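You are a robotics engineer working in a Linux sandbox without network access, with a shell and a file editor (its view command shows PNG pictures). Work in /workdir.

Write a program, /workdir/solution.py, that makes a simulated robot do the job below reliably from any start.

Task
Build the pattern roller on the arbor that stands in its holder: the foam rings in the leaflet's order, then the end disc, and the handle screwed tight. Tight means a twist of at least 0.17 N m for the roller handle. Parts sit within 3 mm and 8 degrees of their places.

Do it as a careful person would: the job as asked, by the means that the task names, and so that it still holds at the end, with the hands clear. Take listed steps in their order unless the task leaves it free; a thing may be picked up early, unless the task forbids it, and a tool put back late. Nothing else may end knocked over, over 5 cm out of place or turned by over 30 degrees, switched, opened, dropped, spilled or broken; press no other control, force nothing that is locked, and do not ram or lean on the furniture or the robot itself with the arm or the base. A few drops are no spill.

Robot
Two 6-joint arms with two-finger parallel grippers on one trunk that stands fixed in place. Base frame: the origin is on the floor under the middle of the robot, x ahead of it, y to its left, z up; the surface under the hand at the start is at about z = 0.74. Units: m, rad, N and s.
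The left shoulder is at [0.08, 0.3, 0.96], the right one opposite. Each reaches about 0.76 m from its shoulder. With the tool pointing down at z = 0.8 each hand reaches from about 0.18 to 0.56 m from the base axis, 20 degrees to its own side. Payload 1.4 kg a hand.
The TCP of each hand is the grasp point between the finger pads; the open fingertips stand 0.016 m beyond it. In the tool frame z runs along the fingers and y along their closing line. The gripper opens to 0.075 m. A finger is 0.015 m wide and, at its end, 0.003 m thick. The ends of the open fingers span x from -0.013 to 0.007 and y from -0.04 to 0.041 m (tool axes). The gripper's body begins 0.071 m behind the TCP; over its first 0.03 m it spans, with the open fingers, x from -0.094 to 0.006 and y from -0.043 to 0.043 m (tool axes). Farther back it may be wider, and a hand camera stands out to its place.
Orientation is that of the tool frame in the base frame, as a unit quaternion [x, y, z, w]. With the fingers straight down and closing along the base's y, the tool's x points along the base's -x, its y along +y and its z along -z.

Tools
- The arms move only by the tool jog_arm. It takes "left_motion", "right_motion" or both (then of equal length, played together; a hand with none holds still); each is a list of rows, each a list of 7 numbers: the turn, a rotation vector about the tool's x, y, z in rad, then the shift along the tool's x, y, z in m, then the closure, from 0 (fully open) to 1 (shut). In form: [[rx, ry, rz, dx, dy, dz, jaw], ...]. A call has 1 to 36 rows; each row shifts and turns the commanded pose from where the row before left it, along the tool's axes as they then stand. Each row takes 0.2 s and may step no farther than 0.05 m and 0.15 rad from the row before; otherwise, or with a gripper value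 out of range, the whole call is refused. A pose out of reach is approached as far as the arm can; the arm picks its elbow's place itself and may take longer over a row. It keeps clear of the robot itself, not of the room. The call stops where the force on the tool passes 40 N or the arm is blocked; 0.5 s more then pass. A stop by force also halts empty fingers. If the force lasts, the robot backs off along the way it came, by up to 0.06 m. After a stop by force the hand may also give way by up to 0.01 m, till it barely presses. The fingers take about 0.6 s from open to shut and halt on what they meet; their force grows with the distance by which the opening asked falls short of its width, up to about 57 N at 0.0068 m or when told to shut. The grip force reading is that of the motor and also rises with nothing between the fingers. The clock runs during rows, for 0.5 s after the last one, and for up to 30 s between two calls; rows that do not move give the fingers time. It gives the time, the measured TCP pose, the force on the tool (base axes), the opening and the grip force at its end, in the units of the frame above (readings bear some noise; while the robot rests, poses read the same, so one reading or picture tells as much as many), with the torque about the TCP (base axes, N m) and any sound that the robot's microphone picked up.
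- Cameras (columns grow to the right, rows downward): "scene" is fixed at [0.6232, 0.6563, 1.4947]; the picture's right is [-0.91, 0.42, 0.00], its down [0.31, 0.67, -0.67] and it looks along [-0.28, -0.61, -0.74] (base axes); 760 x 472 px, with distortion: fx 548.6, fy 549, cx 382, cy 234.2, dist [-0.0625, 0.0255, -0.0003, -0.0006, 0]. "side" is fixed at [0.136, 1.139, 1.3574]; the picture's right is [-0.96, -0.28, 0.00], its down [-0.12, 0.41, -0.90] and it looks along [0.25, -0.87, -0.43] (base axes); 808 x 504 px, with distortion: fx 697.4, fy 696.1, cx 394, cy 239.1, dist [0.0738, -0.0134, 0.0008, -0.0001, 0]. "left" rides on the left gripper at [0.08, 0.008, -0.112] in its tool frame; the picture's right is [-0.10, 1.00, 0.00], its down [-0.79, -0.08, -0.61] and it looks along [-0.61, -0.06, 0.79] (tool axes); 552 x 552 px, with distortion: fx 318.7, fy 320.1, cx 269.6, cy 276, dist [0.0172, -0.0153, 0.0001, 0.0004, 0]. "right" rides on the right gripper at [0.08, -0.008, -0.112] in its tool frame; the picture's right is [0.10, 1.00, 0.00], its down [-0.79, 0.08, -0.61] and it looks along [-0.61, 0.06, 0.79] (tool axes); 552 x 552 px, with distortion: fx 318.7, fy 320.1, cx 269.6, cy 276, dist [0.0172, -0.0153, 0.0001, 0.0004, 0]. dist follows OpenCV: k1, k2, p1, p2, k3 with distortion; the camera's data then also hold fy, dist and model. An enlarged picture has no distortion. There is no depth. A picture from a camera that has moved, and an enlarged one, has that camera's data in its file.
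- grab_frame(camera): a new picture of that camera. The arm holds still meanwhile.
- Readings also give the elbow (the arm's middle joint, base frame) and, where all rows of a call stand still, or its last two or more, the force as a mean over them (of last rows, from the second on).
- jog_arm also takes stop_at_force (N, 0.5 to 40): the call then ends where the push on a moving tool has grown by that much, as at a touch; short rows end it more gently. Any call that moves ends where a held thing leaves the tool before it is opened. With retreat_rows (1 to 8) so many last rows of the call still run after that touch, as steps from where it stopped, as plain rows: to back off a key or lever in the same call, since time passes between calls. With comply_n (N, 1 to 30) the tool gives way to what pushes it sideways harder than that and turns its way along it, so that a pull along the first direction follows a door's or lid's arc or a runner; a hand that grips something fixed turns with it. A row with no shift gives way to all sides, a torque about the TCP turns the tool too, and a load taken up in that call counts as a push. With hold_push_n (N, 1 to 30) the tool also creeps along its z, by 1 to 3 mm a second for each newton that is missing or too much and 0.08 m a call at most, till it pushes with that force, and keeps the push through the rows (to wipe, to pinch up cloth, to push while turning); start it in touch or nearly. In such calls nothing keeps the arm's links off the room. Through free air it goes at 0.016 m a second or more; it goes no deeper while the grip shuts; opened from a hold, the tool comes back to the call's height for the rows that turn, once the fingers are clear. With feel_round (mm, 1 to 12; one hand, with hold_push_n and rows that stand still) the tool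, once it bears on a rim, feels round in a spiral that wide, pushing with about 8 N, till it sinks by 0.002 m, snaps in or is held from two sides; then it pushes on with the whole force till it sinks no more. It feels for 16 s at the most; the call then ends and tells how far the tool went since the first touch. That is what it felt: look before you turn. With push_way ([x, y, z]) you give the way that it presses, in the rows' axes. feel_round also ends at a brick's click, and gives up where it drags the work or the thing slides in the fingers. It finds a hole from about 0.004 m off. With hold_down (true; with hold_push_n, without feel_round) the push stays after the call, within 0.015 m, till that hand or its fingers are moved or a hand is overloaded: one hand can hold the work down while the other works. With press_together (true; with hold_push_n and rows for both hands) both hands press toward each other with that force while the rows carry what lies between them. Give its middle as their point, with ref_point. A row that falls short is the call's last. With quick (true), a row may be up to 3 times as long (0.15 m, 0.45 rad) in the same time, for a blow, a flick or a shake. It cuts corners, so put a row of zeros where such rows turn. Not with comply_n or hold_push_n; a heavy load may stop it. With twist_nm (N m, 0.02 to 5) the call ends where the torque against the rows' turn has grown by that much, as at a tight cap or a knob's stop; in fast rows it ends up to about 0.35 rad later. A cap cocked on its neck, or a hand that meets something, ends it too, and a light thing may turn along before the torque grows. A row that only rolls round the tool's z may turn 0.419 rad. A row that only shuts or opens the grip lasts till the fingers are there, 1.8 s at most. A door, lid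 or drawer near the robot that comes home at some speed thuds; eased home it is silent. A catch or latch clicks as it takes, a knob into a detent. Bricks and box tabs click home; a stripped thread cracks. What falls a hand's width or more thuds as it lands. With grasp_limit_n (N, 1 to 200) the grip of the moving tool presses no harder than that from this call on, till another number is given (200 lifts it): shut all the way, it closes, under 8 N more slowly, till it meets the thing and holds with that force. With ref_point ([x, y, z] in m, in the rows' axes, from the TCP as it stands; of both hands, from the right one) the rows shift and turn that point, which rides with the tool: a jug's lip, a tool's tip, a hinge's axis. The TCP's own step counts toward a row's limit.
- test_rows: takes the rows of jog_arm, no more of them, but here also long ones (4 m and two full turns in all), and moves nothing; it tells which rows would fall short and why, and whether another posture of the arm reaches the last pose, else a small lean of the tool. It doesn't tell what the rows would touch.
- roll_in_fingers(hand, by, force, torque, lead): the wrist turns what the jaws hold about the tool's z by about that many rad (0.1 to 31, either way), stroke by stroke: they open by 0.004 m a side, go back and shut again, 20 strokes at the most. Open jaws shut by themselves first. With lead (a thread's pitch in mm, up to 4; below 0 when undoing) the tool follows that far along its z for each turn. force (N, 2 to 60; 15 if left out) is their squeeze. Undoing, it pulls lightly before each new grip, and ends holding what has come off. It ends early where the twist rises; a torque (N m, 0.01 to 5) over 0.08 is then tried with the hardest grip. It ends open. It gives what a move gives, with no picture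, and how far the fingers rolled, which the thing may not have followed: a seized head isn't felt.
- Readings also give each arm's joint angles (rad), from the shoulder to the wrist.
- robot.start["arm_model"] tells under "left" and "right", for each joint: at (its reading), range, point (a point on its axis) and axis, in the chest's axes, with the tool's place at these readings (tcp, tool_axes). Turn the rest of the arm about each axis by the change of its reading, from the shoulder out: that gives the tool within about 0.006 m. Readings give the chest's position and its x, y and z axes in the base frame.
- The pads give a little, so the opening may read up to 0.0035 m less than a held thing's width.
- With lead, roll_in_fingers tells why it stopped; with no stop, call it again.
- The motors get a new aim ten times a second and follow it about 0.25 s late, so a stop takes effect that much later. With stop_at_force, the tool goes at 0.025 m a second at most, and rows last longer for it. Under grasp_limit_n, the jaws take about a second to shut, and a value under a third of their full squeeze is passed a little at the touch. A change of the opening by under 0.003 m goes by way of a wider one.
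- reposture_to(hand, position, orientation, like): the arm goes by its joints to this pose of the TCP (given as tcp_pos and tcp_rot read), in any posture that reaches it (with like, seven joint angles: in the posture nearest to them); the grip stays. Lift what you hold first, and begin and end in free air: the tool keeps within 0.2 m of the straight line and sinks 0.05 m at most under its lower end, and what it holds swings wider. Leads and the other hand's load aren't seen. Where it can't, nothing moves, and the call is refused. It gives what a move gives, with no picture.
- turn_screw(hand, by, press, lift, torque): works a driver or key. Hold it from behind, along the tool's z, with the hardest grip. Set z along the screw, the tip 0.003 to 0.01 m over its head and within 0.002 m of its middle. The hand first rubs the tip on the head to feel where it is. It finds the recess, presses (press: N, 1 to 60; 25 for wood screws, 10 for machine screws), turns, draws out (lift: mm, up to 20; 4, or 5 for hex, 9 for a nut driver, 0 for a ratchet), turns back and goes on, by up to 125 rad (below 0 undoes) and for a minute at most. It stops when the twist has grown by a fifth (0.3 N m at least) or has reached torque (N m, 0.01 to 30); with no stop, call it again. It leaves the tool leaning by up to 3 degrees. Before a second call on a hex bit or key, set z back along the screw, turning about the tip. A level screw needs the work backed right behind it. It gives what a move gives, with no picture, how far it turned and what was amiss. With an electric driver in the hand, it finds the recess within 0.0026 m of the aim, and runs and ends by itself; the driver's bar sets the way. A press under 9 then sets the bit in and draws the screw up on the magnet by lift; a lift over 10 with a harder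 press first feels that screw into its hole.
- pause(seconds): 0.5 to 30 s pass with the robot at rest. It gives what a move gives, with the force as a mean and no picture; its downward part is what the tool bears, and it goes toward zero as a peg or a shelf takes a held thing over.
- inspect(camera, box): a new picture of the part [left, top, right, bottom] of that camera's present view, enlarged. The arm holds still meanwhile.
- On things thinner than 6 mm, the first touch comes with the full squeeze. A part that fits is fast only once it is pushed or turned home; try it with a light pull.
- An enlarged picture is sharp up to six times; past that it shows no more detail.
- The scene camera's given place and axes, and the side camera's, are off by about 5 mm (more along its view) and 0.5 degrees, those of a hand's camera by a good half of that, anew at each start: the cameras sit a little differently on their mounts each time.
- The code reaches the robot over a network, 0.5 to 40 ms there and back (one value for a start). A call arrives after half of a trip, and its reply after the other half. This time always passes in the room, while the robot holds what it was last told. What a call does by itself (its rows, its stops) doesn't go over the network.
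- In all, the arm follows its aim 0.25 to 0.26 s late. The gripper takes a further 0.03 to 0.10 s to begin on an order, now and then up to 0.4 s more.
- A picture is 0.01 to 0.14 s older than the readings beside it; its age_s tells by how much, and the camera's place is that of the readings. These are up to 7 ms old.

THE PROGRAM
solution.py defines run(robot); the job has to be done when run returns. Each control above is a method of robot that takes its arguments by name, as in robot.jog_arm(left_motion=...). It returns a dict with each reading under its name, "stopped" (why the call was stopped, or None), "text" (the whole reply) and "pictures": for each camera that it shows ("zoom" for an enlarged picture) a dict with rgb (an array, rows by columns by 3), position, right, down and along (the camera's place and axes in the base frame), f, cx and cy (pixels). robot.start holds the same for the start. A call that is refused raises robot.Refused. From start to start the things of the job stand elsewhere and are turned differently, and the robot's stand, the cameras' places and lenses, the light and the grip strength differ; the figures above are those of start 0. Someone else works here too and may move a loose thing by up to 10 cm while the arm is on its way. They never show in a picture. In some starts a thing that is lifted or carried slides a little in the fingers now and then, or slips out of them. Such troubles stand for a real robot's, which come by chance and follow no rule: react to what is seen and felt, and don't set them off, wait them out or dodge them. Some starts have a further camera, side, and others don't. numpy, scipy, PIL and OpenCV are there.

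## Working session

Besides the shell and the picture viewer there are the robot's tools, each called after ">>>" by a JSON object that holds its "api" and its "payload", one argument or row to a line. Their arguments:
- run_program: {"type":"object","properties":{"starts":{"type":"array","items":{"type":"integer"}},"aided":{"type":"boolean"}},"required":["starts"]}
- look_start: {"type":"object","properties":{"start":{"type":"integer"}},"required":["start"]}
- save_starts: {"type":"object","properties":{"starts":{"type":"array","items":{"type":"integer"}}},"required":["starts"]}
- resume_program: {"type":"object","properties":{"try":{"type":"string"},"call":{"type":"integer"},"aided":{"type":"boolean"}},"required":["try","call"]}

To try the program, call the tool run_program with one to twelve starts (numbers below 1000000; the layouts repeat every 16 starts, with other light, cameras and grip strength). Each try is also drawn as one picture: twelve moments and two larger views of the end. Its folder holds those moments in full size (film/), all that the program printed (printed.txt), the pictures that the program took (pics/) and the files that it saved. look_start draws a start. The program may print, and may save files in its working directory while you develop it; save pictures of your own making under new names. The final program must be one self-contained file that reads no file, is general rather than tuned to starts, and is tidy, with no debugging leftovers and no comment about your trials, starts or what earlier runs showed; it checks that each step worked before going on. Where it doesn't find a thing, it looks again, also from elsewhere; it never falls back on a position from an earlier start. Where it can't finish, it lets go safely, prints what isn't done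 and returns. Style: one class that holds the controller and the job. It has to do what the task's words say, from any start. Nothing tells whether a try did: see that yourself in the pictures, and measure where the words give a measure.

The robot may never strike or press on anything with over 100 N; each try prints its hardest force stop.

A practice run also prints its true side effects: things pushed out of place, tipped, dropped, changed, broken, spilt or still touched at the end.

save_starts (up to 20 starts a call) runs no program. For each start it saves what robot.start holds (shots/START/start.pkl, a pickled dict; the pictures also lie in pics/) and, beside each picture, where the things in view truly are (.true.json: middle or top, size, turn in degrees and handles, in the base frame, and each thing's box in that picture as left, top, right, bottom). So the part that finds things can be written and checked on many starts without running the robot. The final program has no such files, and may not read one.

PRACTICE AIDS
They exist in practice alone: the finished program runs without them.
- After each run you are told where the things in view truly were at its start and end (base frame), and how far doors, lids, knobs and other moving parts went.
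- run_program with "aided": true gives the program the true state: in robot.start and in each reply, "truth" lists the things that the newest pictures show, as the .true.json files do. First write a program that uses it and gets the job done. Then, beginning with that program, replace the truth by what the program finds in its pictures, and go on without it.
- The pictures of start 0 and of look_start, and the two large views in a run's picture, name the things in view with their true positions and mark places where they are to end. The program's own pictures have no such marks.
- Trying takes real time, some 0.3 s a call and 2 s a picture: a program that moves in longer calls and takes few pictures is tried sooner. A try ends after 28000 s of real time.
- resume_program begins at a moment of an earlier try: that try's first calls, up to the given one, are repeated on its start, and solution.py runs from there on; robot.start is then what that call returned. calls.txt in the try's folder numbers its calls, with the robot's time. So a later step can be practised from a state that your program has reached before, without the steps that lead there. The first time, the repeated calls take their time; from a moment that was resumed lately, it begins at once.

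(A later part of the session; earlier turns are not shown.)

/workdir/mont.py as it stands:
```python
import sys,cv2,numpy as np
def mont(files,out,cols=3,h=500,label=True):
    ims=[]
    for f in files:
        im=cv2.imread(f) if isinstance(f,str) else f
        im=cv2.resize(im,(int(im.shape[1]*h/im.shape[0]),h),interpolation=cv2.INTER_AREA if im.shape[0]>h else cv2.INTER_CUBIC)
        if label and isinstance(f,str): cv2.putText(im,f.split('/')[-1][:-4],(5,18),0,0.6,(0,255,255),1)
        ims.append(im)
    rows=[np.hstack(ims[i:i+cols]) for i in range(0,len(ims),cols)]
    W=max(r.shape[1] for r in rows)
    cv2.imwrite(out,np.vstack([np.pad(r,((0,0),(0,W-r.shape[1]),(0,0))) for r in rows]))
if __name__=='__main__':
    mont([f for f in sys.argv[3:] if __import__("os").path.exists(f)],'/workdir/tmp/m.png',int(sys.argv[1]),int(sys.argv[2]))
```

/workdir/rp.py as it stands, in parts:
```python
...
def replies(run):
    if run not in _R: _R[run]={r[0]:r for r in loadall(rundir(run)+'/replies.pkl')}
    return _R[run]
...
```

```bash
cd /workdir && cat x3.py; cat x1.py; cat dev.py; cat build.py; cat sub.py; cat rp.py
```

```text
def run(robot):
    b=begin(robot,'/workdir/runs/010_start0/snap/0246_sunk.pkl'); h='left'; arm=b.arms[h]; n='handle'
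    def T(tag):
        r=b.reply; t=[t for t in TAP.truth if 'arbor' in t['name'] or 'handle' in t['name']]
        log(tag,'F',r.get(h+'_mean force',r[h+'_contact_force']),'T',r[h+'_ft_torque'],'w',arm.width,r[h+'_grip_force'],'yaw %.1f'%deg(yaw_of(b.tool(h))),[(u['centre'],u['yaw'],u['tilt']) for u in t])
    def turn_to(a0,a1,dz,free):
        a=np.linspace(a0,a1,int(abs(a1-a0)/.1)+2)[1:]
        P=shifted(b.grasp_poses(n,a,0*a+.72),dz*UP); RollerBuilder.travel(b,h,b.joints_for(h,P,arm.q)[0],free=free)
    base=b.pose(n); rel=b.relative(h,n)
    poses=base@upright(np.outer(np.ones(24),-.003*UP),-np.radians(np.linspace(0,120,25)[1:]))@rel
    b.travel(h,b.joints_for(h,poses,arm.q)[0],free=False); T('first')
    b.let_go(h,'arbor'); b.jostled(); p=b.relative(n,'arbor'); b.assume(n,'arbor',upright(p[2,3]*UP,yaw_of(p)),[.005,.005,.05,.0002,.0002,.001]); T('open')
    head=yaw_of(b.tool(h))-np.pi; S=np.radians(120)
    for i in range(30):
        turn_to(head,head+S,0,True); head+=S
        b.jostled(); b.loosen(n,[0,0,.1,0,0,.0005])
        v=b.look(h,carry(b.pose(n),np.outer([-.02,.05],UP)),.015)
        for o in b.stack[-2:]+[n]: RollerBuilder.observe(b,v,o)
        gap=b.relative(n,'disc')[2,3]-DISC_HEIGHT; off=wrap(head-yaw_of(b.pose(n))-np.pi/2,np.pi/3); log('stroke',i,'gap %.2f off %.1f'%(gap*1e3,deg(off)))
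        b.snap('stroke'); head-=off
        b.settle(h,b.grasp_poses(n,head,.72),(.04,.0015,.003))
        b.grip(h,0,2,grasp_limit_n=15 if gap>.0007 else 200); T('shut')
        if gap>.0007: turn_to(head,head-S,-.001,False); head-=S; T('turned')
        else:
            for k in range(20):
                turn_to(head,head-S/20,-.001,False); head-=S/20; T('turned')
                if 'crack' in b.reply['text'] or abs(b.reply[h+'_ft_torque'][2])>2.5: b.look('side',b.pose(n)[:3,3],.05); return
        b.grip(h,.048)
def run(robot):
    b=begin(robot); b.survey()
    for kind in LEAFLET+('disc',): b.mount(b.fetch(kind))
    h=b.fetch('handle'); b.bring(h); b.snap('end')
import sys, os, pickle, time, traceback
sys.path.insert(0, '/workdir')
import draw
np.set_printoptions(precision=1, suppress=True, linewidth=220, floatmode='fixed')
LOG = open('log.txt', 'w', buffering=1); os.makedirs('dbg', exist_ok=True); os.makedirs('snap', exist_ok=True)
T0 = time.time()
class Tap:
    def __init__(s, robot, n=0):
        s.r = robot; s.start = robot.start; s.Refused = robot.Refused; s.n = n; s.f = open('replies.pkl', 'wb'); s.truth = robot.start.get('truth')
        pickle.dump((0, 'start', None, robot.start), s.f)
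    def __getattr__(s, name):
        def call(**k):
            s.n += 1
            try: r = getattr(s.r, name)(**k)
            except s.Refused as e:
                log('REFUSED', name, e); pickle.dump((s.n, name, k, str(e)), s.f); raise
            s.truth = r.get('truth', s.truth)
            pickle.dump((s.n, name, k, {**r, 'pictures': {c: {a: b for a, b in p.items() if a != 'rgb'} for c, p in r['pictures'].items()}}), s.f); s.f.flush()
            extra = [l for l in r['text'].split('\n') if not l.startswith(('t:', 'left_', 'right_', 'chest', 'left joints', 'right joints')) and 'f, cx and cy' not in l]
            if name not in ('inspect', 'grab_frame') and (extra or r['stopped']): log('TEXT', r['stopped'], extra)
            return r
        return call
TAP = None
def log(*a): print(f'[{TAP.n if TAP else 0}]', *a, file=LOG)
def deg(a): return np.degrees(a)
def six(d): return f'{deg(d[:3])} {d[3:]*1e3}'
class Dev(RollerBuilder):
    def snap(s, tag):
        pickle.dump({k: v for k, v in s.__dict__.items() if k not in ('robot', 'shapes', 'things', 'reply')} | {'things': {n: (t.kind, t.parent, t.pose) for n, t in s.things.items()}, 'reply': {k: v for k, v in s.reply.items() if k != 'pictures'}}, open(f'snap/{TAP.n:04d}_{tag}.pkl', 'wb'))
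    @classmethod
    def load(cls, robot, path):
        s = cls(Record(start=pickle.load(open('/workdir/shots/0/start.pkl', 'rb')))); d = pickle.load(open(path, 'rb'))
        for h in HANDS: d['arms'][h] = Record(**{**vars(s.arms[h]), **vars(d['arms'][h])})
        s.__dict__.update(d); s.robot = robot
        s.things = {n: Record(kind=k, parent=p, pose=T, shape=finger_shape(round(s.arms[p].width, 3)) if k == 'fingers' else s.shapes[k]) for n, (k, p, T) in s.things.items()}
        return s
    def fit(s, view, name, *a, **k):
        f = s.lastfit = super().fit(view, name, *a, **k); return f
    def observe(s, view, name, *a, **k):
        ok = super().observe(view, name, *a, **k); f = s.lastfit
        if f is not None:
            log(f'   obs {view.camera} {name}: {ok} m{f.match:.2f} c{f.colour:.2f} o{f.odd:.1f} s{f.share:.2f}')
            if ok is False or (view.camera in HANDS and view.f > 400) or view.f > 2000:
                try: cv2.imwrite(f'dbg/{TAP.n:04d}_{view.camera[:2]}_{name.replace(" ", "")}.jpg', draw.crop(s, view, name, f, 390, f'{TAP.n} {ok}'))
                except Exception: pass
        return ok
    def search(s, view, name, *a, **k):
        ok = super().search(view, name, *a, **k)
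        log('   search', view.camera, name, ok, s.pose(name)[:3, 3] * 1e3 if ok else ''); return ok
    def travel(s, hand, corners, *a, **k):
        arm = s.arms[hand]; q0 = arm.q; super().travel(hand, corners, *a, **k)
        log('   travel', hand, len(corners), 'err', (arm.q - corners[-1]) * 1e3, difference(s.tool(hand), s.tool(hand, corners[-1]))[3:] * 1e3, 'mv', (corners[-1] - q0) * 1e3 if abs(corners[-1] - q0).max() < .05 else '')
    def sight(s, hand, *a, **k):
        s.state(hand, 'moved'); super().sight(hand, *a, **k); s.state(hand, 'seen ')
    def enter(s, hand, *a, **k):
        super().enter(hand, *a, **k); s.state(hand, 'entered'); s.true(s.arms[hand].held)
    def let_go(s, hand, *a, **k):
        n = s.arms[hand].held; s.state(hand, 'let_go'); super().let_go(hand, *a, **k); s.true(n)
    def state(s, hand, tag=''):
        r = s.reply; arm = s.arms[hand]
        log(tag, 'rel', six(difference(s.relative(arm.held, 'arbor'), upright([0, 0, 0], np.round(yaw_of(s.relative(arm.held, 'arbor')) / (np.pi / 2)) * np.pi / 2 if arm.held in s.rings else yaw_of(s.relative(arm.held, 'arbor'))))) if arm.held else '', 'F', r.get(hand + '_mean force', r[hand + '_contact_force']), r[hand + '_ft_torque'], 'w', arm.width, r[hand + '_grip_force'])
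    def true(s, name):
        k = {'holder': 'arbor', 'handle': 'roller handle'}.get(name, s.things[name].kind); p = s.pose(name)
        c = [t for t in TAP.truth or [] if k in t['name']]
        if c:
            t = min(c, key=lambda t: norm(p[:3, 3] - t['centre'])); log('TRUE', name, t['centre'], t['yaw'], t['tilt'], t['foot_top_z'], 'est', p[:3, 3] * 1e3, '%.1f' % deg(yaw_of(p)))
def _traced(n):
    def f(s, *a, **k):
        if n in SNAP: s.snap(n)
        log('>>', n, *[(' '.join(f'{u}={v:.2f}' if isinstance(v, float) else f'{u}={v}' for u, v in vars(x).items() if not isinstance(v, np.ndarray)) if isinstance(x, Record) else x) for x in a if not isinstance(x, np.ndarray)], f't={s.reply.get("t")} real={time.time() - T0:.0f} cpu={time.process_time():.0f}')
        try: return getattr(RollerBuilder, n)(s, *a, **k)
        except RuntimeError as e: log('!!', n, e); raise
    return f
SNAP = ('pick', 'bring', 'fetch', 'mount', 'screw', 'tighten', 'recover', 'start_thread')
for _n in SNAP + ('survey', 'hunt', 'relocate', 'slide_down', 'verify', 'set_down'):
    if hasattr(RollerBuilder, _n): setattr(Dev, _n, _traced(_n))
def begin(robot, snap=None):
    global TAP
    TAP = Tap(robot, int(os.path.basename(snap)[:4]) if snap else 0)
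    return Dev.load(TAP, snap) if snap else Dev(TAP)
def run(robot):
    b = begin(robot)
    try: b.run()
    except Exception: log(traceback.format_exc()); raise
    log('END', f't={b.reply.get("t")} real={time.time() - T0:.0f} cpu={time.process_time():.0f}')
import glob,sys
src=''.join(open(f).read() for f in sorted(glob.glob('/workdir/src/*.py')))
open('/workdir/core.py','w').write(src)
if len(sys.argv)>1:
    if sys.argv[1]=='final': open('/workdir/solution.py','w').write(src)
    else: open('/workdir/solution.py','w').write(src+'\n\n'+open('/workdir/dev.py').read()+'\n\n'+(open(sys.argv[1]).read() if sys.argv[1]!='dev' else ''))
def sub(f,*pairs):
    f='/workdir/'+(f if f in('dev.py','rp.py') else 'src/'+f); s=open(f).read()
    for a,b in zip(pairs[::2],pairs[1::2]):
        assert s.count(a)>=1,(f,a); s=s.replace(a,b)
    open(f,'w').write(s)
def meth(f,name,text):
    """replace a method (or append if absent)"""
    import re
    f='/workdir/src/'+f; s=open(f).read(); m=re.search(r'^(    @staticmethod\n)?    def '+name+r'\(.*?(?=^    def |^    @|^    # -----|^\S|\Z)',s,re.S|re.M)
    tail=m.group(0)[len(m.group(0).rstrip('\n')):]
    open(f,'w').write(s[:m.start()]+(text.strip('\n')+tail if text else '')+s[m.end():])
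"""offline helpers: load a snapshot, step through recorded calls"""
import pickle,sys,glob,os,json,numpy as np,cv2
from core import *
import draw
np.set_printoptions(precision=1, suppress=True, linewidth=220, floatmode='fixed')
def six(d): return f'{np.degrees(d[:3])} {d[3:]*1e3}'
def loadall(p):
    f=open(p,'rb'); out=[]
    while True:
        try: out.append(pickle.load(f))
        except (EOFError,pickle.UnpicklingError): return out
def rundir(n): return glob.glob(f'/workdir/runs/{int(n):03d}_*')[0]
def snapshot(path):
    s=RollerBuilder(Record(start=pickle.load(open('/workdir/shots/0/start.pkl','rb')))); d=pickle.load(open(path,'rb'))
    for h in HANDS: d['arms'][h]=Record(**{**vars(s.arms[h]),**vars(d['arms'][h])})
    s.__dict__.update(d)
    s.things={n:Record(kind=k,parent=p,pose=T,shape=finger_shape(round(s.arms[p].width,3)) if k=='fingers' else s.shapes[k]) for n,(k,p,T) in s.things.items()}
    return s
def snap(run,n): return snapshot(sorted(glob.glob(rundir(run)+f'/snap/{n:04d}_*'))[0])
_R={}
def replies(run):
    if run not in _R: _R[run]={r[0]:r for r in loadall(rundir(run)+'/replies.pkl')}
    return _R[run]
def picfile(run,n):
    calls=[i for i,r in replies(run).items() if r[1] in('inspect','grab_frame')]
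    files=sorted(glob.glob(rundir(run)+'/pics/*.png'),key=lambda f:int(os.path.basename(f).split('_')[0]))
    return files[len(files)-len(calls):][calls.index(n)]
def picture(run,n,cam=None):
    _,name,k,r=replies(run)[n]
    if n==0: return cam,r['pictures'][cam]
    key='zoom' if name=='inspect' else k['camera']
    f=picfile(run,n)
    return k['camera'],{**r['pictures'][key],'rgb':cv2.imread(f)[...,::-1]}
def advance(b,run,a,z):
    for n in range(a+1,z+1):
        _,name,k,r=replies(run)[n]
        if name not in('inspect','grab_frame'): b.read(r)
def view(b,run,n,cam=None): return b.develop(*picture(run,n,cam))
```

```bash
cd /workdir; cat draw.py; cat t_scene.py; ls runs shots; df -h /workdir | tail -1; du -sh runs
```

```text
import numpy as np,cv2
def overlay(b,view,name,pose,im=None,k=1):
    if im is None: im=cv2.resize(view.rgb[...,::-1],None,fx=k,fy=k,interpolation=cv2.INTER_CUBIC)
    line=b.outline(view,b.things[name].shape,pose,b.screens(view.camera,name),260)
    if len(line.pixels)==0: return im,line
    off,cl=b.edges_near(view,line,0,3); m=(cl*np.exp(-.5*(off/.8)**2)).max(1)
    for p,w in zip(line.pixels,m): cv2.circle(im,tuple(np.round(((p+.5)*k-.5)).astype(int).tolist()),1 if view.f*k/pose[2,3]>3500 else 0,(0,255,0) if w>.35 else (0,0,255),-1)
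    return im,line
def crop(b,view,name,fit,size=260,text=''):
    line=b.outline(view,b.things[name].shape,fit.pose,b.screens(view.camera,name),260)
    lo,hi=line.pixels.min(0),line.pixels.max(0); s=max(hi-lo)*1.25; k=size/s; o=(lo+hi)/2-s/2
    im=cv2.warpAffine(view.rgb[...,::-1],np.array([[k,0,-o[0]*k],[0,k,-o[1]*k]]),(size,size),flags=cv2.INTER_CUBIC)
    im=np.clip((im/255.)**0.75*280,0,255).astype(np.uint8)
    off,cl=b.edges_near(view,line,0,3); m=(cl*np.exp(-.5*(off/.8)**2)).max(1)
    for p,w in zip(line.pixels,m): cv2.circle(im,tuple(np.round((p-o)*k).astype(int).tolist()),1 if size>300 else 0,(0,255,0) if w>.35 else (0,0,255),-1)
    cv2.putText(im,f'{text} m{fit.match:.2f} c{fit.colour:.1f} o{fit.odd:.0f} s{fit.share:.1f}',(2,12),0,0.42,(0,255,255),1)
    return im
from core import *
import pickle,json,time,sys,draw
from mont import mont
np.set_printoptions(precision=1,suppress=True,linewidth=200)
ims=[]
for s in map(int,sys.argv[1:]):
    st=pickle.load(open(f'shots/{s}/start.pkl','rb')); t0=time.time()
    b=RollerBuilder(Record(start=st)); v=b.develop('scene',st['pictures']['scene']); T=json.load(open(f'shots/{s}/pics/000_scene.true.json'))['things']; out=[]
    for n in ['holder']+[n for n in b.things if 'ring' in n]+['disc','handle']:
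        if not b.search(v,n):
            out.append(n[:4]+' MISS')
            if n=='holder': break
            continue
        if n=='holder': b.assume('arbor','holder',np.eye(4),[.004,.004,.01,.0003,.0003,.0002])
        f=b.fit(v,n); p=b.pose(n); k={'holder':'arbor','handle':'roller handle'}.get(n,b.things[n].kind)
        e=min([norm(p[:2,3]-t['centre'][:2]) for t in T if k in t['name']]); out.append(f'{n[:4]} {f.match:.2f} {e*1e3:.0f}')
        if n in('holder','disc','handle') or n[-1]=='1': ims.append(draw.crop(b,v,n,f,220))
    print(s,' | '.join(out),'%.1fs'%(time.time()-t0))
mont(ims[:21],'tmp/m.png',7,220)
runs:
002_start0
003_start0
004_start0
005_start0
006_start0
007_start0
008_start0
009_start0
010_start0
011_start0

shots:
0
1
10
11
12
13
14
15
16
17
18
19
2
3
4
5
6
7
8
9
/dev/vda        252G  1.8G   80G   3% /
279M	runs
```

View /workdir/start0/pics/000_scene.png

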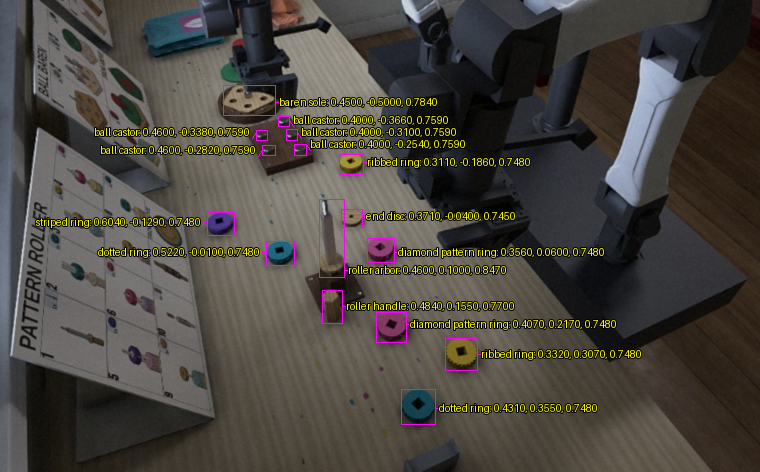

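```bash
cd /workdir && grep '>>' runs/009_start0/log.txt | cut -c1-170; awk '{print $2,$3}' runs/009_start0/calls.txt | head -3; python3 - <<'E'
from rp import *
import collections
print(collections.Counter(r[1] for r in replies(9).values()))
print(sum(len(r[2].get('left_motion',r[2].get('right_motion',[]))) for r in replies(9).values() if r[1]=='jog_arm'))
E
```

```text
[0] >> survey t=0.0 real=0 cpu=1
[0] >> hunt ['holder'] t=0.0 real=23 cpu=24
[15] >> hunt ['dotted ring 1', 'ribbed ring 1', 'diamond ring 1', 'striped ring 1', 'diamond ring 2', 'ribbed ring 2', 'dotted ring 2', 'disc', 'handle'] t=65.6 real=93 c
[15] >> fetch dotted t=65.6 real=93 cpu=28
[15] >> pick cost=0.02 name=dotted ring 2 hand=left heading=-0.50 tilt=0.44 direct=True t=65.6 real=95 cpu=30
[31] >> mount left t=97.0 real=132 cpu=31
[31] >> bring left t=97.0 real=132 cpu=31
[46] >> fetch ribbed t=126.5 real=175 cpu=32
[46] >> pick cost=0.06 name=ribbed ring 2 hand=left heading=-0.59 tilt=0.44 direct=True t=126.5 real=176 cpu=33
[54] >> mount left t=142.6 real=197 cpu=34
[54] >> bring left t=142.6 real=197 cpu=34
[64] >> fetch diamond t=160.8 real=224 cpu=35
[64] >> pick cost=0.02 name=diamond ring 1 hand=left heading=0.03 tilt=0.44 direct=True t=160.8 real=226 cpu=36
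[72] >> mount left t=177.5 real=248 cpu=37
[72] >> bring left t=177.5 real=248 cpu=37
[83] >> fetch striped t=197.9 real=280 cpu=38
[83] >> pick cost=0.84 name=striped ring 1 hand=right heading=1.00 tilt=0.72 direct=True t=197.9 real=281 cpu=39
[93] >> mount right t=220.9 real=314 cpu=39
[93] >> bring right t=220.9 real=314 cpu=39
[119] >> fetch diamond t=264.3 real=389 cpu=41
[119] >> pick cost=0.04 name=diamond ring 2 hand=left heading=-0.32 tilt=0.52 direct=True t=264.3 real=390 cpu=42
[129] >> mount left t=290.9 real=424 cpu=43
[129] >> bring left t=290.9 real=424 cpu=43
[140] >> fetch ribbed t=311.9 real=465 cpu=43
[140] >> pick cost=0.06 name=ribbed ring 1 hand=left heading=-1.61 tilt=0.44 direct=True t=311.9 real=466 cpu=44
[148] >> mount left t=327.6 real=488 cpu=45
[148] >> bring left t=327.6 real=488 cpu=45
[159] >> fetch dotted t=347.7 real=525 cpu=46
[159] >> pick cost=0.04 name=dotted ring 1 hand=left heading=0.06 tilt=0.52 direct=True t=347.7 real=526 cpu=47
[168] >> mount left t=366.0 real=550 cpu=47
[168] >> bring left t=366.0 real=550 cpu=47
[178] >> fetch disc t=383.2 real=581 cpu=48
[178] >> pick cost=0.00 name=disc hand=left heading=-0.82 tilt=0.44 direct=True t=383.2 real=582 cpu=49
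[187] >> mount left t=401.1 real=606 cpu=50
[187] >> bring left t=401.1 real=606 cpu=50
[214] >> fetch handle t=441.6 real=679 cpu=52
[214] >> pick cost=1.45 name=handle hand=left heading=-1.60 tilt=0.72 direct=True t=441.6 real=680 cpu=53
[223] >> bring left t=460.0 real=707 cpu=54
26.9 s
29.9 s
29.9 s
Counter({'jog_arm': 163, 'inspect': 47, 'grab_frame': 15, 'start': 1})
1572
```

```bash
cd /workdir && awk -F'[][]' '$2>=150 && $2<=225' runs/009_start0/log.txt | cut -c1-200
```

```text
[150]    obs left ribbed ring 1: True m0.71 c0.81 o0.1 s0.93
[150]    obs left striped ring 1: True m0.50 c1.00 o5.3 s0.36
[150]    obs left diamond ring 2: True m0.85 c1.00 o6.1 s0.70
[150]    obs left arbor: True m0.67 c1.00 o4.5 s0.47
[150] seen  rel [ 0.1 -0.2  0.1] [  1.1  -0.7 230.9] F [-4.4, 3.4, -3.7] [-0.06, -0.03, -0.05] w 0.0462 11.8
[151]    travel left 1 err [  1.1   7.0 -13.9  11.8   1.6  -0.3] [ 0.2 -0.3  0.6] mv 
[152]    travel left 3 err [ 1.6  1.9 -1.3  4.4 -2.4 -0.4] [-1.1 -0.7 -0.7] mv 
[153]    travel left 1 err [ 0.3 -0.1 -0.4 -0.3  3.4  0.1] [0.4 0.3 0.2] mv [0.0 0.0 0.0 0.0 7.4 4.9]
[153] moved rel [ 0.0 -0.4  0.3] [  0.6   0.3 185.6] F [-1.1, 0.9, -1.6] [0.03, -0.01, 0.0] w 0.0462 11.0
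[154]    obs left ribbed ring 1: True m0.56 c0.90 o0.0 s0.90
[154]    obs left diamond ring 2: True m0.89 c1.00 o1.3 s0.36
[154]    obs left arbor: True m0.62 c1.00 o2.8 s0.17
[154] seen  rel [ 0.1 -0.4  0.2] [  0.6   0.1 185.6] F [-1.1, 0.9, -1.6] [0.03, -0.01, 0.0] w 0.0462 11.0
[155]    travel left 1 err [-0.9  2.4 -4.3 -2.6 -0.4 -0.9] [ 1.6 -0.4  0.4] mv [ 0.0 29.9  0.0 -4.5  0.0  0.0]
[155] entered rel [ 1.2 -0.9  0.2] [  0.2  -1.5 173.1] F [-1.9, 0.7, -1.6] [0.0, -0.06, 0.01] w 0.0462 12.0
[155] TRUE ribbed ring 1 [0.461, 0.1, 0.921] -90.0 1 [0.913, 0.93] est [466.5 100.5 913.0] 90.3
[156]    travel left 2 err [ 1.6  5.8 -0.6 -0.1  0.6  1.7] [-0.4 -0.6 -2.3] mv 
[156] let_go rel [ 1.4 -1.1  0.2] [ -0.4  -1.0 151.6] F [-0.9, 0.2, -1.3] [0.01, -0.01, -0.02] w 0.0462 11.2
[157] TRUE ribbed ring 1 [0.46, 0.1, 0.899] -90.0 0 [0.891, 0.907] est [466.1  99.9 891.5] 90.3
[158]    travel left 4 err [-0.5  6.2 -1.4 -2.6  0.4  0.9] [ 1.1 -0.2 -2.2] mv 
[159]    obs left ribbed ring 1: True m0.45 c0.99 o5.5 s0.88
[159] >> fetch dotted t=347.7 real=525 cpu=46
[159] >> pick cost=0.04 name=dotted ring 1 hand=left heading=0.06 tilt=0.52 direct=True t=347.7 real=526 cpu=47
[160]    travel left 2 err [ 0.9  3.4  4.6  0.6  4.3 -0.9] [-2.4  0.1 -2.5] mv 
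[161]    obs left left fingers: True m0.90 c1.00 o1.6 s1.00
[161]    obs left dotted ring 1: True m0.95 c1.00 o1.9 s1.00
[162]    travel left 3 err [-2.7  6.1  1.3 -0.9 -0.1  1.1] [-1.6  0.7 -2.5] mv 
[163]    obs left dotted ring 1: True m0.93 c1.00 o1.1 s1.00
[164]    travel left 2 err [-0.5  3.4  6.3  1.7 -0.2 -1.4] [-3.7 -0.4 -2.8] mv 
[165]    travel left 1 err [-1.0 -0.2 -1.2 -0.7  0.7 -1.3] [0.6 0.6 0.4] mv [ 0.0 -6.8  0.0 -9.5  0.0  3.3]
[167]    travel left 4 err [-1.4 -0.6 -7.7 -1.0 -0.4 -0.1] [3.2 1.0 2.4] mv 
[168]    obs left dotted ring 1: True m0.89 c1.00 o0.1 s1.00
[168] >> mount left t=366.0 real=550 cpu=47
[168] >> bring left t=366.0 real=550 cpu=47
[169]    travel left 2 err [ 1.0 -5.1 10.6 -8.2 -0.0  0.4] [-0.7 -0.2 -0.6] mv 
[169] moved rel [-0.1  0.1  0.0] [  0.2   0.4 229.1] F [-1.9, 1.7, -3.3] [0.02, -0.06, -0.02] w 0.0462 11.1
[170]    obs left dotted ring 1: True m0.95 c1.00 o0.0 s1.00
[170]    obs left diamond ring 2: True m0.70 c1.00 o0.3 s0.16
[170]    obs left ribbed ring 1: True m0.55 c0.96 o4.7 s0.88
[170]    obs left arbor: True m0.65 c1.00 o2.2 s0.38
[170] seen  rel [-0.1 -0.1 -0.2] [ -1.0  -0.7 228.7] F [-1.9, 1.7, -3.3] [0.02, -0.06, -0.02] w 0.0462 11.1
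[171]    travel left 1 err [-0.5  3.0 -5.9  5.1 -2.1 -0.1] [ 0.1 -0.2  0.2] mv 
[172]    travel left 3 err [ 0.9 -1.2  7.3 -8.5  2.3 -0.6] [ 0.1 -0.1 -1.2] mv 
[172] moved rel [-0.1 -0.1 -0.0] [  0.1   0.0 184.8] F [1.3, -0.6, 0.0] [0.01, 0.0, 0.04] w 0.0462 11.4
[173]    obs left dotted ring 1: True m0.91 c1.00 o0.0 s0.94
[173]    obs left ribbed ring 1: True m0.50 c0.94 o0.7 s0.64
[173]    obs left arbor: True m0.52 c1.00 o3.2 s0.10
[173] seen  rel [-0.0  0.0  0.0] [  0.1  -0.4 185.5] F [1.3, -0.6, 0.0] [0.01, 0.0, 0.04] w 0.0462 11.4
[174]    travel left 1 err [ 0.9 -1.3 -1.4 -2.0  0.9 -0.4] [ 0.6 -0.6  1.1] mv [ 0.0 29.9  0.0 -4.8  0.0  0.0]
[174] entered rel [ 1.0 -0.6  0.0] [ -0.5  -1.2 173.9] F [1.6, -2.2, -0.2] [-0.02, 0.05, 0.03] w 0.0462 11.5
[174] TRUE dotted ring 1 [0.461, 0.1, 0.922] 90.0 1 [0.913, 0.931] est [466.7 100.1 913.9] 0.2
[175]    travel left 1 err [ 0.3 -0.9  1.1  0.5 -0.0  1.6] [-0.4 -0.0  0.0] mv [  0.1   2.1  12.4 -14.5   0.0   0.1]
[175] let_go rel [ 1.0 -0.5  0.1] [ -0.5  -0.7 170.0] F [-3.3, 1.7, -2.9] [-0.03, -0.06, -0.01] w 0.0462 11.6
[176] TRUE dotted ring 1 [0.46, 0.1, 0.915] 90.0 0 [0.907, 0.923] est [466.2 100.1 910.0] 0.3
[177]    travel left 3 err [ 1.8 -3.7  5.8 -6.2  0.1  0.7] [-0.3 -0.8  0.2] mv 
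[178]    obs left dotted ring 1: True m0.87 c0.94 o0.3 s0.68
[178] >> fetch disc t=383.2 real=581 cpu=48
[178] >> pick cost=0.00 name=disc hand=left heading=-0.82 tilt=0.44 direct=True t=383.2 real=582 cpu=49
[179]    travel left 3 err [ 4.8  3.7 -8.3 -5.7 -1.4 -5.6] [ 0.9 -4.2  1.0] mv 
[180]    obs left left fingers: True m0.89 c1.00 o0.1 s1.00
[180]    obs left holder: None m0.96 c0.00 o1.1 s0.13
[180]    obs left disc: True m0.82 c1.00 o1.3 s1.00
[181]    travel left 3 err [ 3.1  2.0 -2.3  4.2  1.3  5.8] [-1.4 -0.7 -0.5] mv 
[182]    obs left disc: True m0.91 c0.21 o0.8 s1.00
[183]    travel left 2 err [ 1.8  1.0  4.0 -1.3  0.6  2.5] [-1.6  0.5 -1.4] mv 
[184]    travel left 1 err [-1.0 -0.1  0.1  2.1  1.9  0.0] [ 0.2  0.9 -0.1] mv [ 0.0  0.0  0.0 -7.1  4.8  0.0]
[186]    travel left 4 err [-0.4  2.9  2.2 -0.8  0.4 -1.0] [-0.5  0.9 -1.9] mv 
[187]    obs left disc: True m0.93 c0.19 o0.3 s0.88
[187] >> mount left t=401.1 real=606 cpu=50
[187] >> bring left t=401.1 real=606 cpu=50
[188]    travel left 2 err [-0.9 -3.7  2.3 -6.4  5.2  3.8] [1.3 0.6 1.3] mv 
[188] moved rel [-0.5  0.1 -0.0] [  0.5  -1.6 231.4] F [-0.9, 0.6, -1.8] [0.03, -0.04, 0.06] w 0.0386 13.5
[189]    obs left disc: True m0.90 c0.30 o0.0 s0.88
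[189]    obs left ribbed ring 1: None m0.34 c1.00 o2.6 s0.36
[189]    obs left dotted ring 1: True m0.94 c1.00 o0.7 s0.67
[189]    obs left arbor: True m0.76 c1.00 o6.7 s0.15
[189] seen  rel [-0.4  0.1 -0.0] [ -0.1  -1.4 231.2] F [-0.9, 0.6, -1.8] [0.03, -0.04, 0.06] w 0.0386 13.5
[190]    travel left 2 err [ 2.8 -3.9  5.5 -0.7  5.7  0.0] [-1.1  0.2  0.0] mv 
[191]    travel left 1 err [-0.2  0.4 -1.5  4.5  0.1 -0.0] [-0.6  0.4  0.0] mv [ 0.0  0.0  0.0 -4.3  0.0  0.0]
[192]    travel left 1 err [-0.1 -0.6  1.3 -0.4  0.1  0.5] [-0.2  0.1 -0.1] mv [0.0 0.0 0.0 0.0 0.0 1.3]
[193]    travel left 1 err [ 1.1  0.0 -0.0 -0.0 -0.0 -1.1] [-0.2 -0.4  0.0] mv [0.0 0.0 0.0 0.0 0.0 1.2]
[194]    travel left 1 err [ 0.2 -0.0  0.1  0.1 -0.3  5.0] [-0.2 -0.3 -0.0] mv [ 0.0  0.0  0.0  0.0  0.0 -8.0]
[195]    travel left 1 err [ 0.5 -0.1 -0.3  3.9 -0.0  6.8] [-1.0 -0.1 -0.1] mv [ 0.0  0.0  0.0 -4.1  0.0 -8.7]
[196]    travel left 1 err [-0.1 -1.0  0.5 -0.0 -3.2 -2.5] [-0.3 -0.3  0.3] mv [0.0 0.0 0.0 0.0 5.3 7.5]
[197]    travel left 1 err [-0.6  0.1  0.1  0.0  0.2  1.7] [ 0.1  0.2 -0.1] mv [ 0.0  0.0  0.0  0.0  0.0 -6.9]
[198]    travel left 1 err [-0.7  1.0 -0.6 -0.1 -0.2 -1.1] [ 0.3  0.2 -0.3] mv [0.0 0.0 0.0 0.0 0.0 4.1]
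[198] moved rel [-0.2 -0.4  0.0] [  0.6   0.7 212.3] F [-0.6, -0.3, -0.3] [0.02, 0.01, -0.07] w 0.0386 13.1
[199]    obs left disc: True m0.93 c0.29 o0.0 s0.88
[199]    obs left ribbed ring 1: None m0.36 c1.00 o2.8 s0.16
[199]    obs left dotted ring 1: True m0.89 c1.00 o0.3 s0.61
[199]    obs left arbor: True m0.76 c1.00 o3.7 s0.05
[199] seen  rel [-0.2 -0.4  0.0] [  0.9   0.4 212.6] F [-0.6, -0.3, -0.3] [0.02, 0.01, -0.07] w 0.0386 13.1
[200]    travel left 1 err [ 1.5  0.9 -1.3  0.8  0.8 -6.4] [-0.0 -0.3 -0.0] mv [ 0.0  0.0  0.0  0.0  0.0 12.0]
[200] moved rel [-0.1 -0.3  0.0] [  0.2   0.7 212.5] F [2.4, 0.1, -0.4] [0.0, 0.02, -0.05] w 0.0386 13.2
[201]    obs left disc: True m0.90 c0.26 o0.0 s0.88
[201]    obs left ribbed ring 1: None m0.38 c1.00 o10.3 s0.15
[201]    obs left dotted ring 1: True m0.89 c1.00 o1.3 s0.62
[201]    obs left arbor: True m0.79 c1.00 o3.1 s0.05
[201] seen  rel [-0.1 -0.3  0.0] [  0.5   0.4 212.5] F [2.4, 0.1, -0.4] [0.0, 0.02, -0.05] w 0.0386 13.2
[202]    travel left 1 err [  0.5 -10.5  -3.1   1.6   0.6  -0.6] [ 0.2 -0.3  5.4] mv [ 0.0 26.7  0.0  0.0  0.0  0.0]
[203]    travel left 1 err [ 0.5 -0.2  2.1 -2.1 -0.1  3.8] [-0.2 -0.4 -0.4] mv [  0.0 -13.6   0.0   0.0   0.0   3.1]
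[203] moved rel [-0.0 -0.2  0.0] [ -0.3   0.4 211.8] F [3.5, -2.2, 1.3] [0.04, 0.04, 0.0] w 0.0384 12.4
[204]    obs left disc: True m0.89 c0.26 o29.9 s0.85
[204]    obs left ribbed ring 1: True m0.58 c1.00 o1.9 s0.26
[204]    obs left dotted ring 1: True m0.89 c1.00 o0.3 s0.60
[204] seen  rel [-5.9  3.7 -0.2] [ -0.2  -0.3 212.0] F [3.5, -2.2, 1.3] [0.04, 0.04, 0.0] w 0.0384 12.4
[205]    travel left 2 err [-0.3 -7.7 13.9 -9.4  0.1 -7.1] [-0.4  0.7 -0.3] mv 
[206]    travel left 1 err [ 1.0 -1.0  1.8 -0.2  0.0 -3.4] [-0.4 -0.2 -0.1] mv [0.0 0.0 0.0 0.0 0.0 7.3]
[207]    travel left 1 err [-0.7 -1.7  2.3 -9.4 -0.2  2.7] [ 1.7 -0.6  0.4] mv [ 0.0  0.0  0.0 -4.5  0.0 -6.4]
[208]    travel left 1 err [ 1.2  0.6 -1.7 -0.4  0.0 -0.1] [ 0.2 -0.7  0.2] mv [0.0 0.0 0.0 7.4 0.0 0.0]
[208] moved rel [-0.5  0.1 -0.0] [ -0.6  -0.2 212.4] F [-0.3, 0.5, -0.9] [-0.02, -0.01, -0.03] w 0.0384 12.8
[209]    obs left disc: True m0.95 c0.27 o0.1 s0.84
[209]    obs left ribbed ring 1: True m0.48 c1.00 o1.4 s0.23
[209]    obs left dotted ring 1: True m0.88 c1.00 o1.4 s0.56
[209] seen  rel [-0.5  0.2 -0.0] [ -0.4  -0.2 211.6] F [-0.3, 0.5, -0.9] [-0.02, -0.01, -0.03] w 0.0384 12.8
[210]    travel left 1 err [ 0.8 -0.4 -6.4  4.2  0.2 -1.4] [ 0.2 -0.4  1.8] mv [ 0.0 24.6  0.0  0.0  0.0  0.0]
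[210] entered rel [ 0.6 -0.4 -0.0] [ -0.6  -0.1 202.6] F [-1.2, 1.3, -1.2] [0.0, 0.01, -0.02] w 0.0384 12.1
[210] TRUE disc [0.459, 0.1, 0.948] -8.0 1 [0.943, 0.953] est [464.6  99.6 942.7] 19.4
[211]    travel left 2 err [ 0.4  0.6 -4.7  4.7 -0.3  1.7] [-0.2 -0.2  0.9] mv 
[211] let_go rel [ 0.6 -0.4 -0.0] [ -0.8   0.3 186.9] F [4.8, -2.2, 1.8] [0.03, 0.04, -0.03] w 0.0384 12.6
[212] TRUE disc [0.459, 0.1, 0.928] -8.0 0 [0.923, 0.933] est [464.3  99.3 927.0] 19.5
[213]    travel left 3 err [  0.1 -13.0  21.2  -8.5   0.3  -1.3] [-1.9  1.0  0.1] mv 
[214]    obs left disc: True m0.93 c0.26 o0.6 s0.69
[214] >> fetch handle t=441.6 real=679 cpu=52
[214] >> pick cost=1.45 name=handle hand=left heading=-1.60 tilt=0.72 direct=True t=441.6 real=680 cpu=53
[215]    travel left 3 err [  0.4  -1.7  -0.9 -13.4  -0.1  -5.4] [ 3.7 -0.7  1.2] mv 
[216]    obs left left fingers: True m0.92 c1.00 o3.5 s1.00
[216]    obs left holder: True m0.79 c0.87 o2.0 s0.57
[216]    obs left handle: True m0.69 c0.94 o10.4 s1.00
[217]    travel left 3 err [3.0 5.6 4.7 2.7 0.8 3.1] [-3.6 -0.7 -3.6] mv 
[218]    obs left handle: True m0.59 c0.09 o2.2 s1.00
[219]    travel left 2 err [-1.2  1.2  3.3  5.7  1.2 -6.8] [-2.2  1.1 -1.4] mv 
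[220]    travel left 1 err [-0.2 -1.1  1.5  4.8  4.0 -0.2] [-1.3  0.9 -0.2] mv [ -4.1   0.0   0.0  -8.2 -17.8   0.0]
[222]    travel left 4 err [ 1.7 -0.3 -2.8  3.7  0.2  0.5] [-0.2 -0.7  0.8] mv 
[223]    obs left handle: True m0.67 c0.41 o0.2 s0.91
[223] >> bring left t=460.0 real=707 cpu=54
[224]    travel left 3 err [ 5.1  2.7 -1.6  1.8  4.2  1.9] [-0.6 -1.6 -0.8] mv 
[224] moved rel [ 0.1 -0.2 -0.0] [ -0.6   0.2 228.9] F [2.9, -2.2, 0.3] [0.03, 0.03, 0.03] w 0.0237 15.6
[225]    obs left handle: True m0.72 c0.99 o0.4 s0.92
[225]    obs left dotted ring 1: True m0.50 c0.80 o3.7 s0.31
[225]    obs left disc: True m0.91 c0.57 o8.8 s0.64
[225]    obs left arbor: True m0.74 c1.00 o3.4 s0.10
[225] seen  rel [-0.1 -0.5 -0.0] [  0.2   1.6 229.8] F [2.9, -2.2, 0.3] [0.03, 0.03, 0.03] w 0.0237 15.6
```

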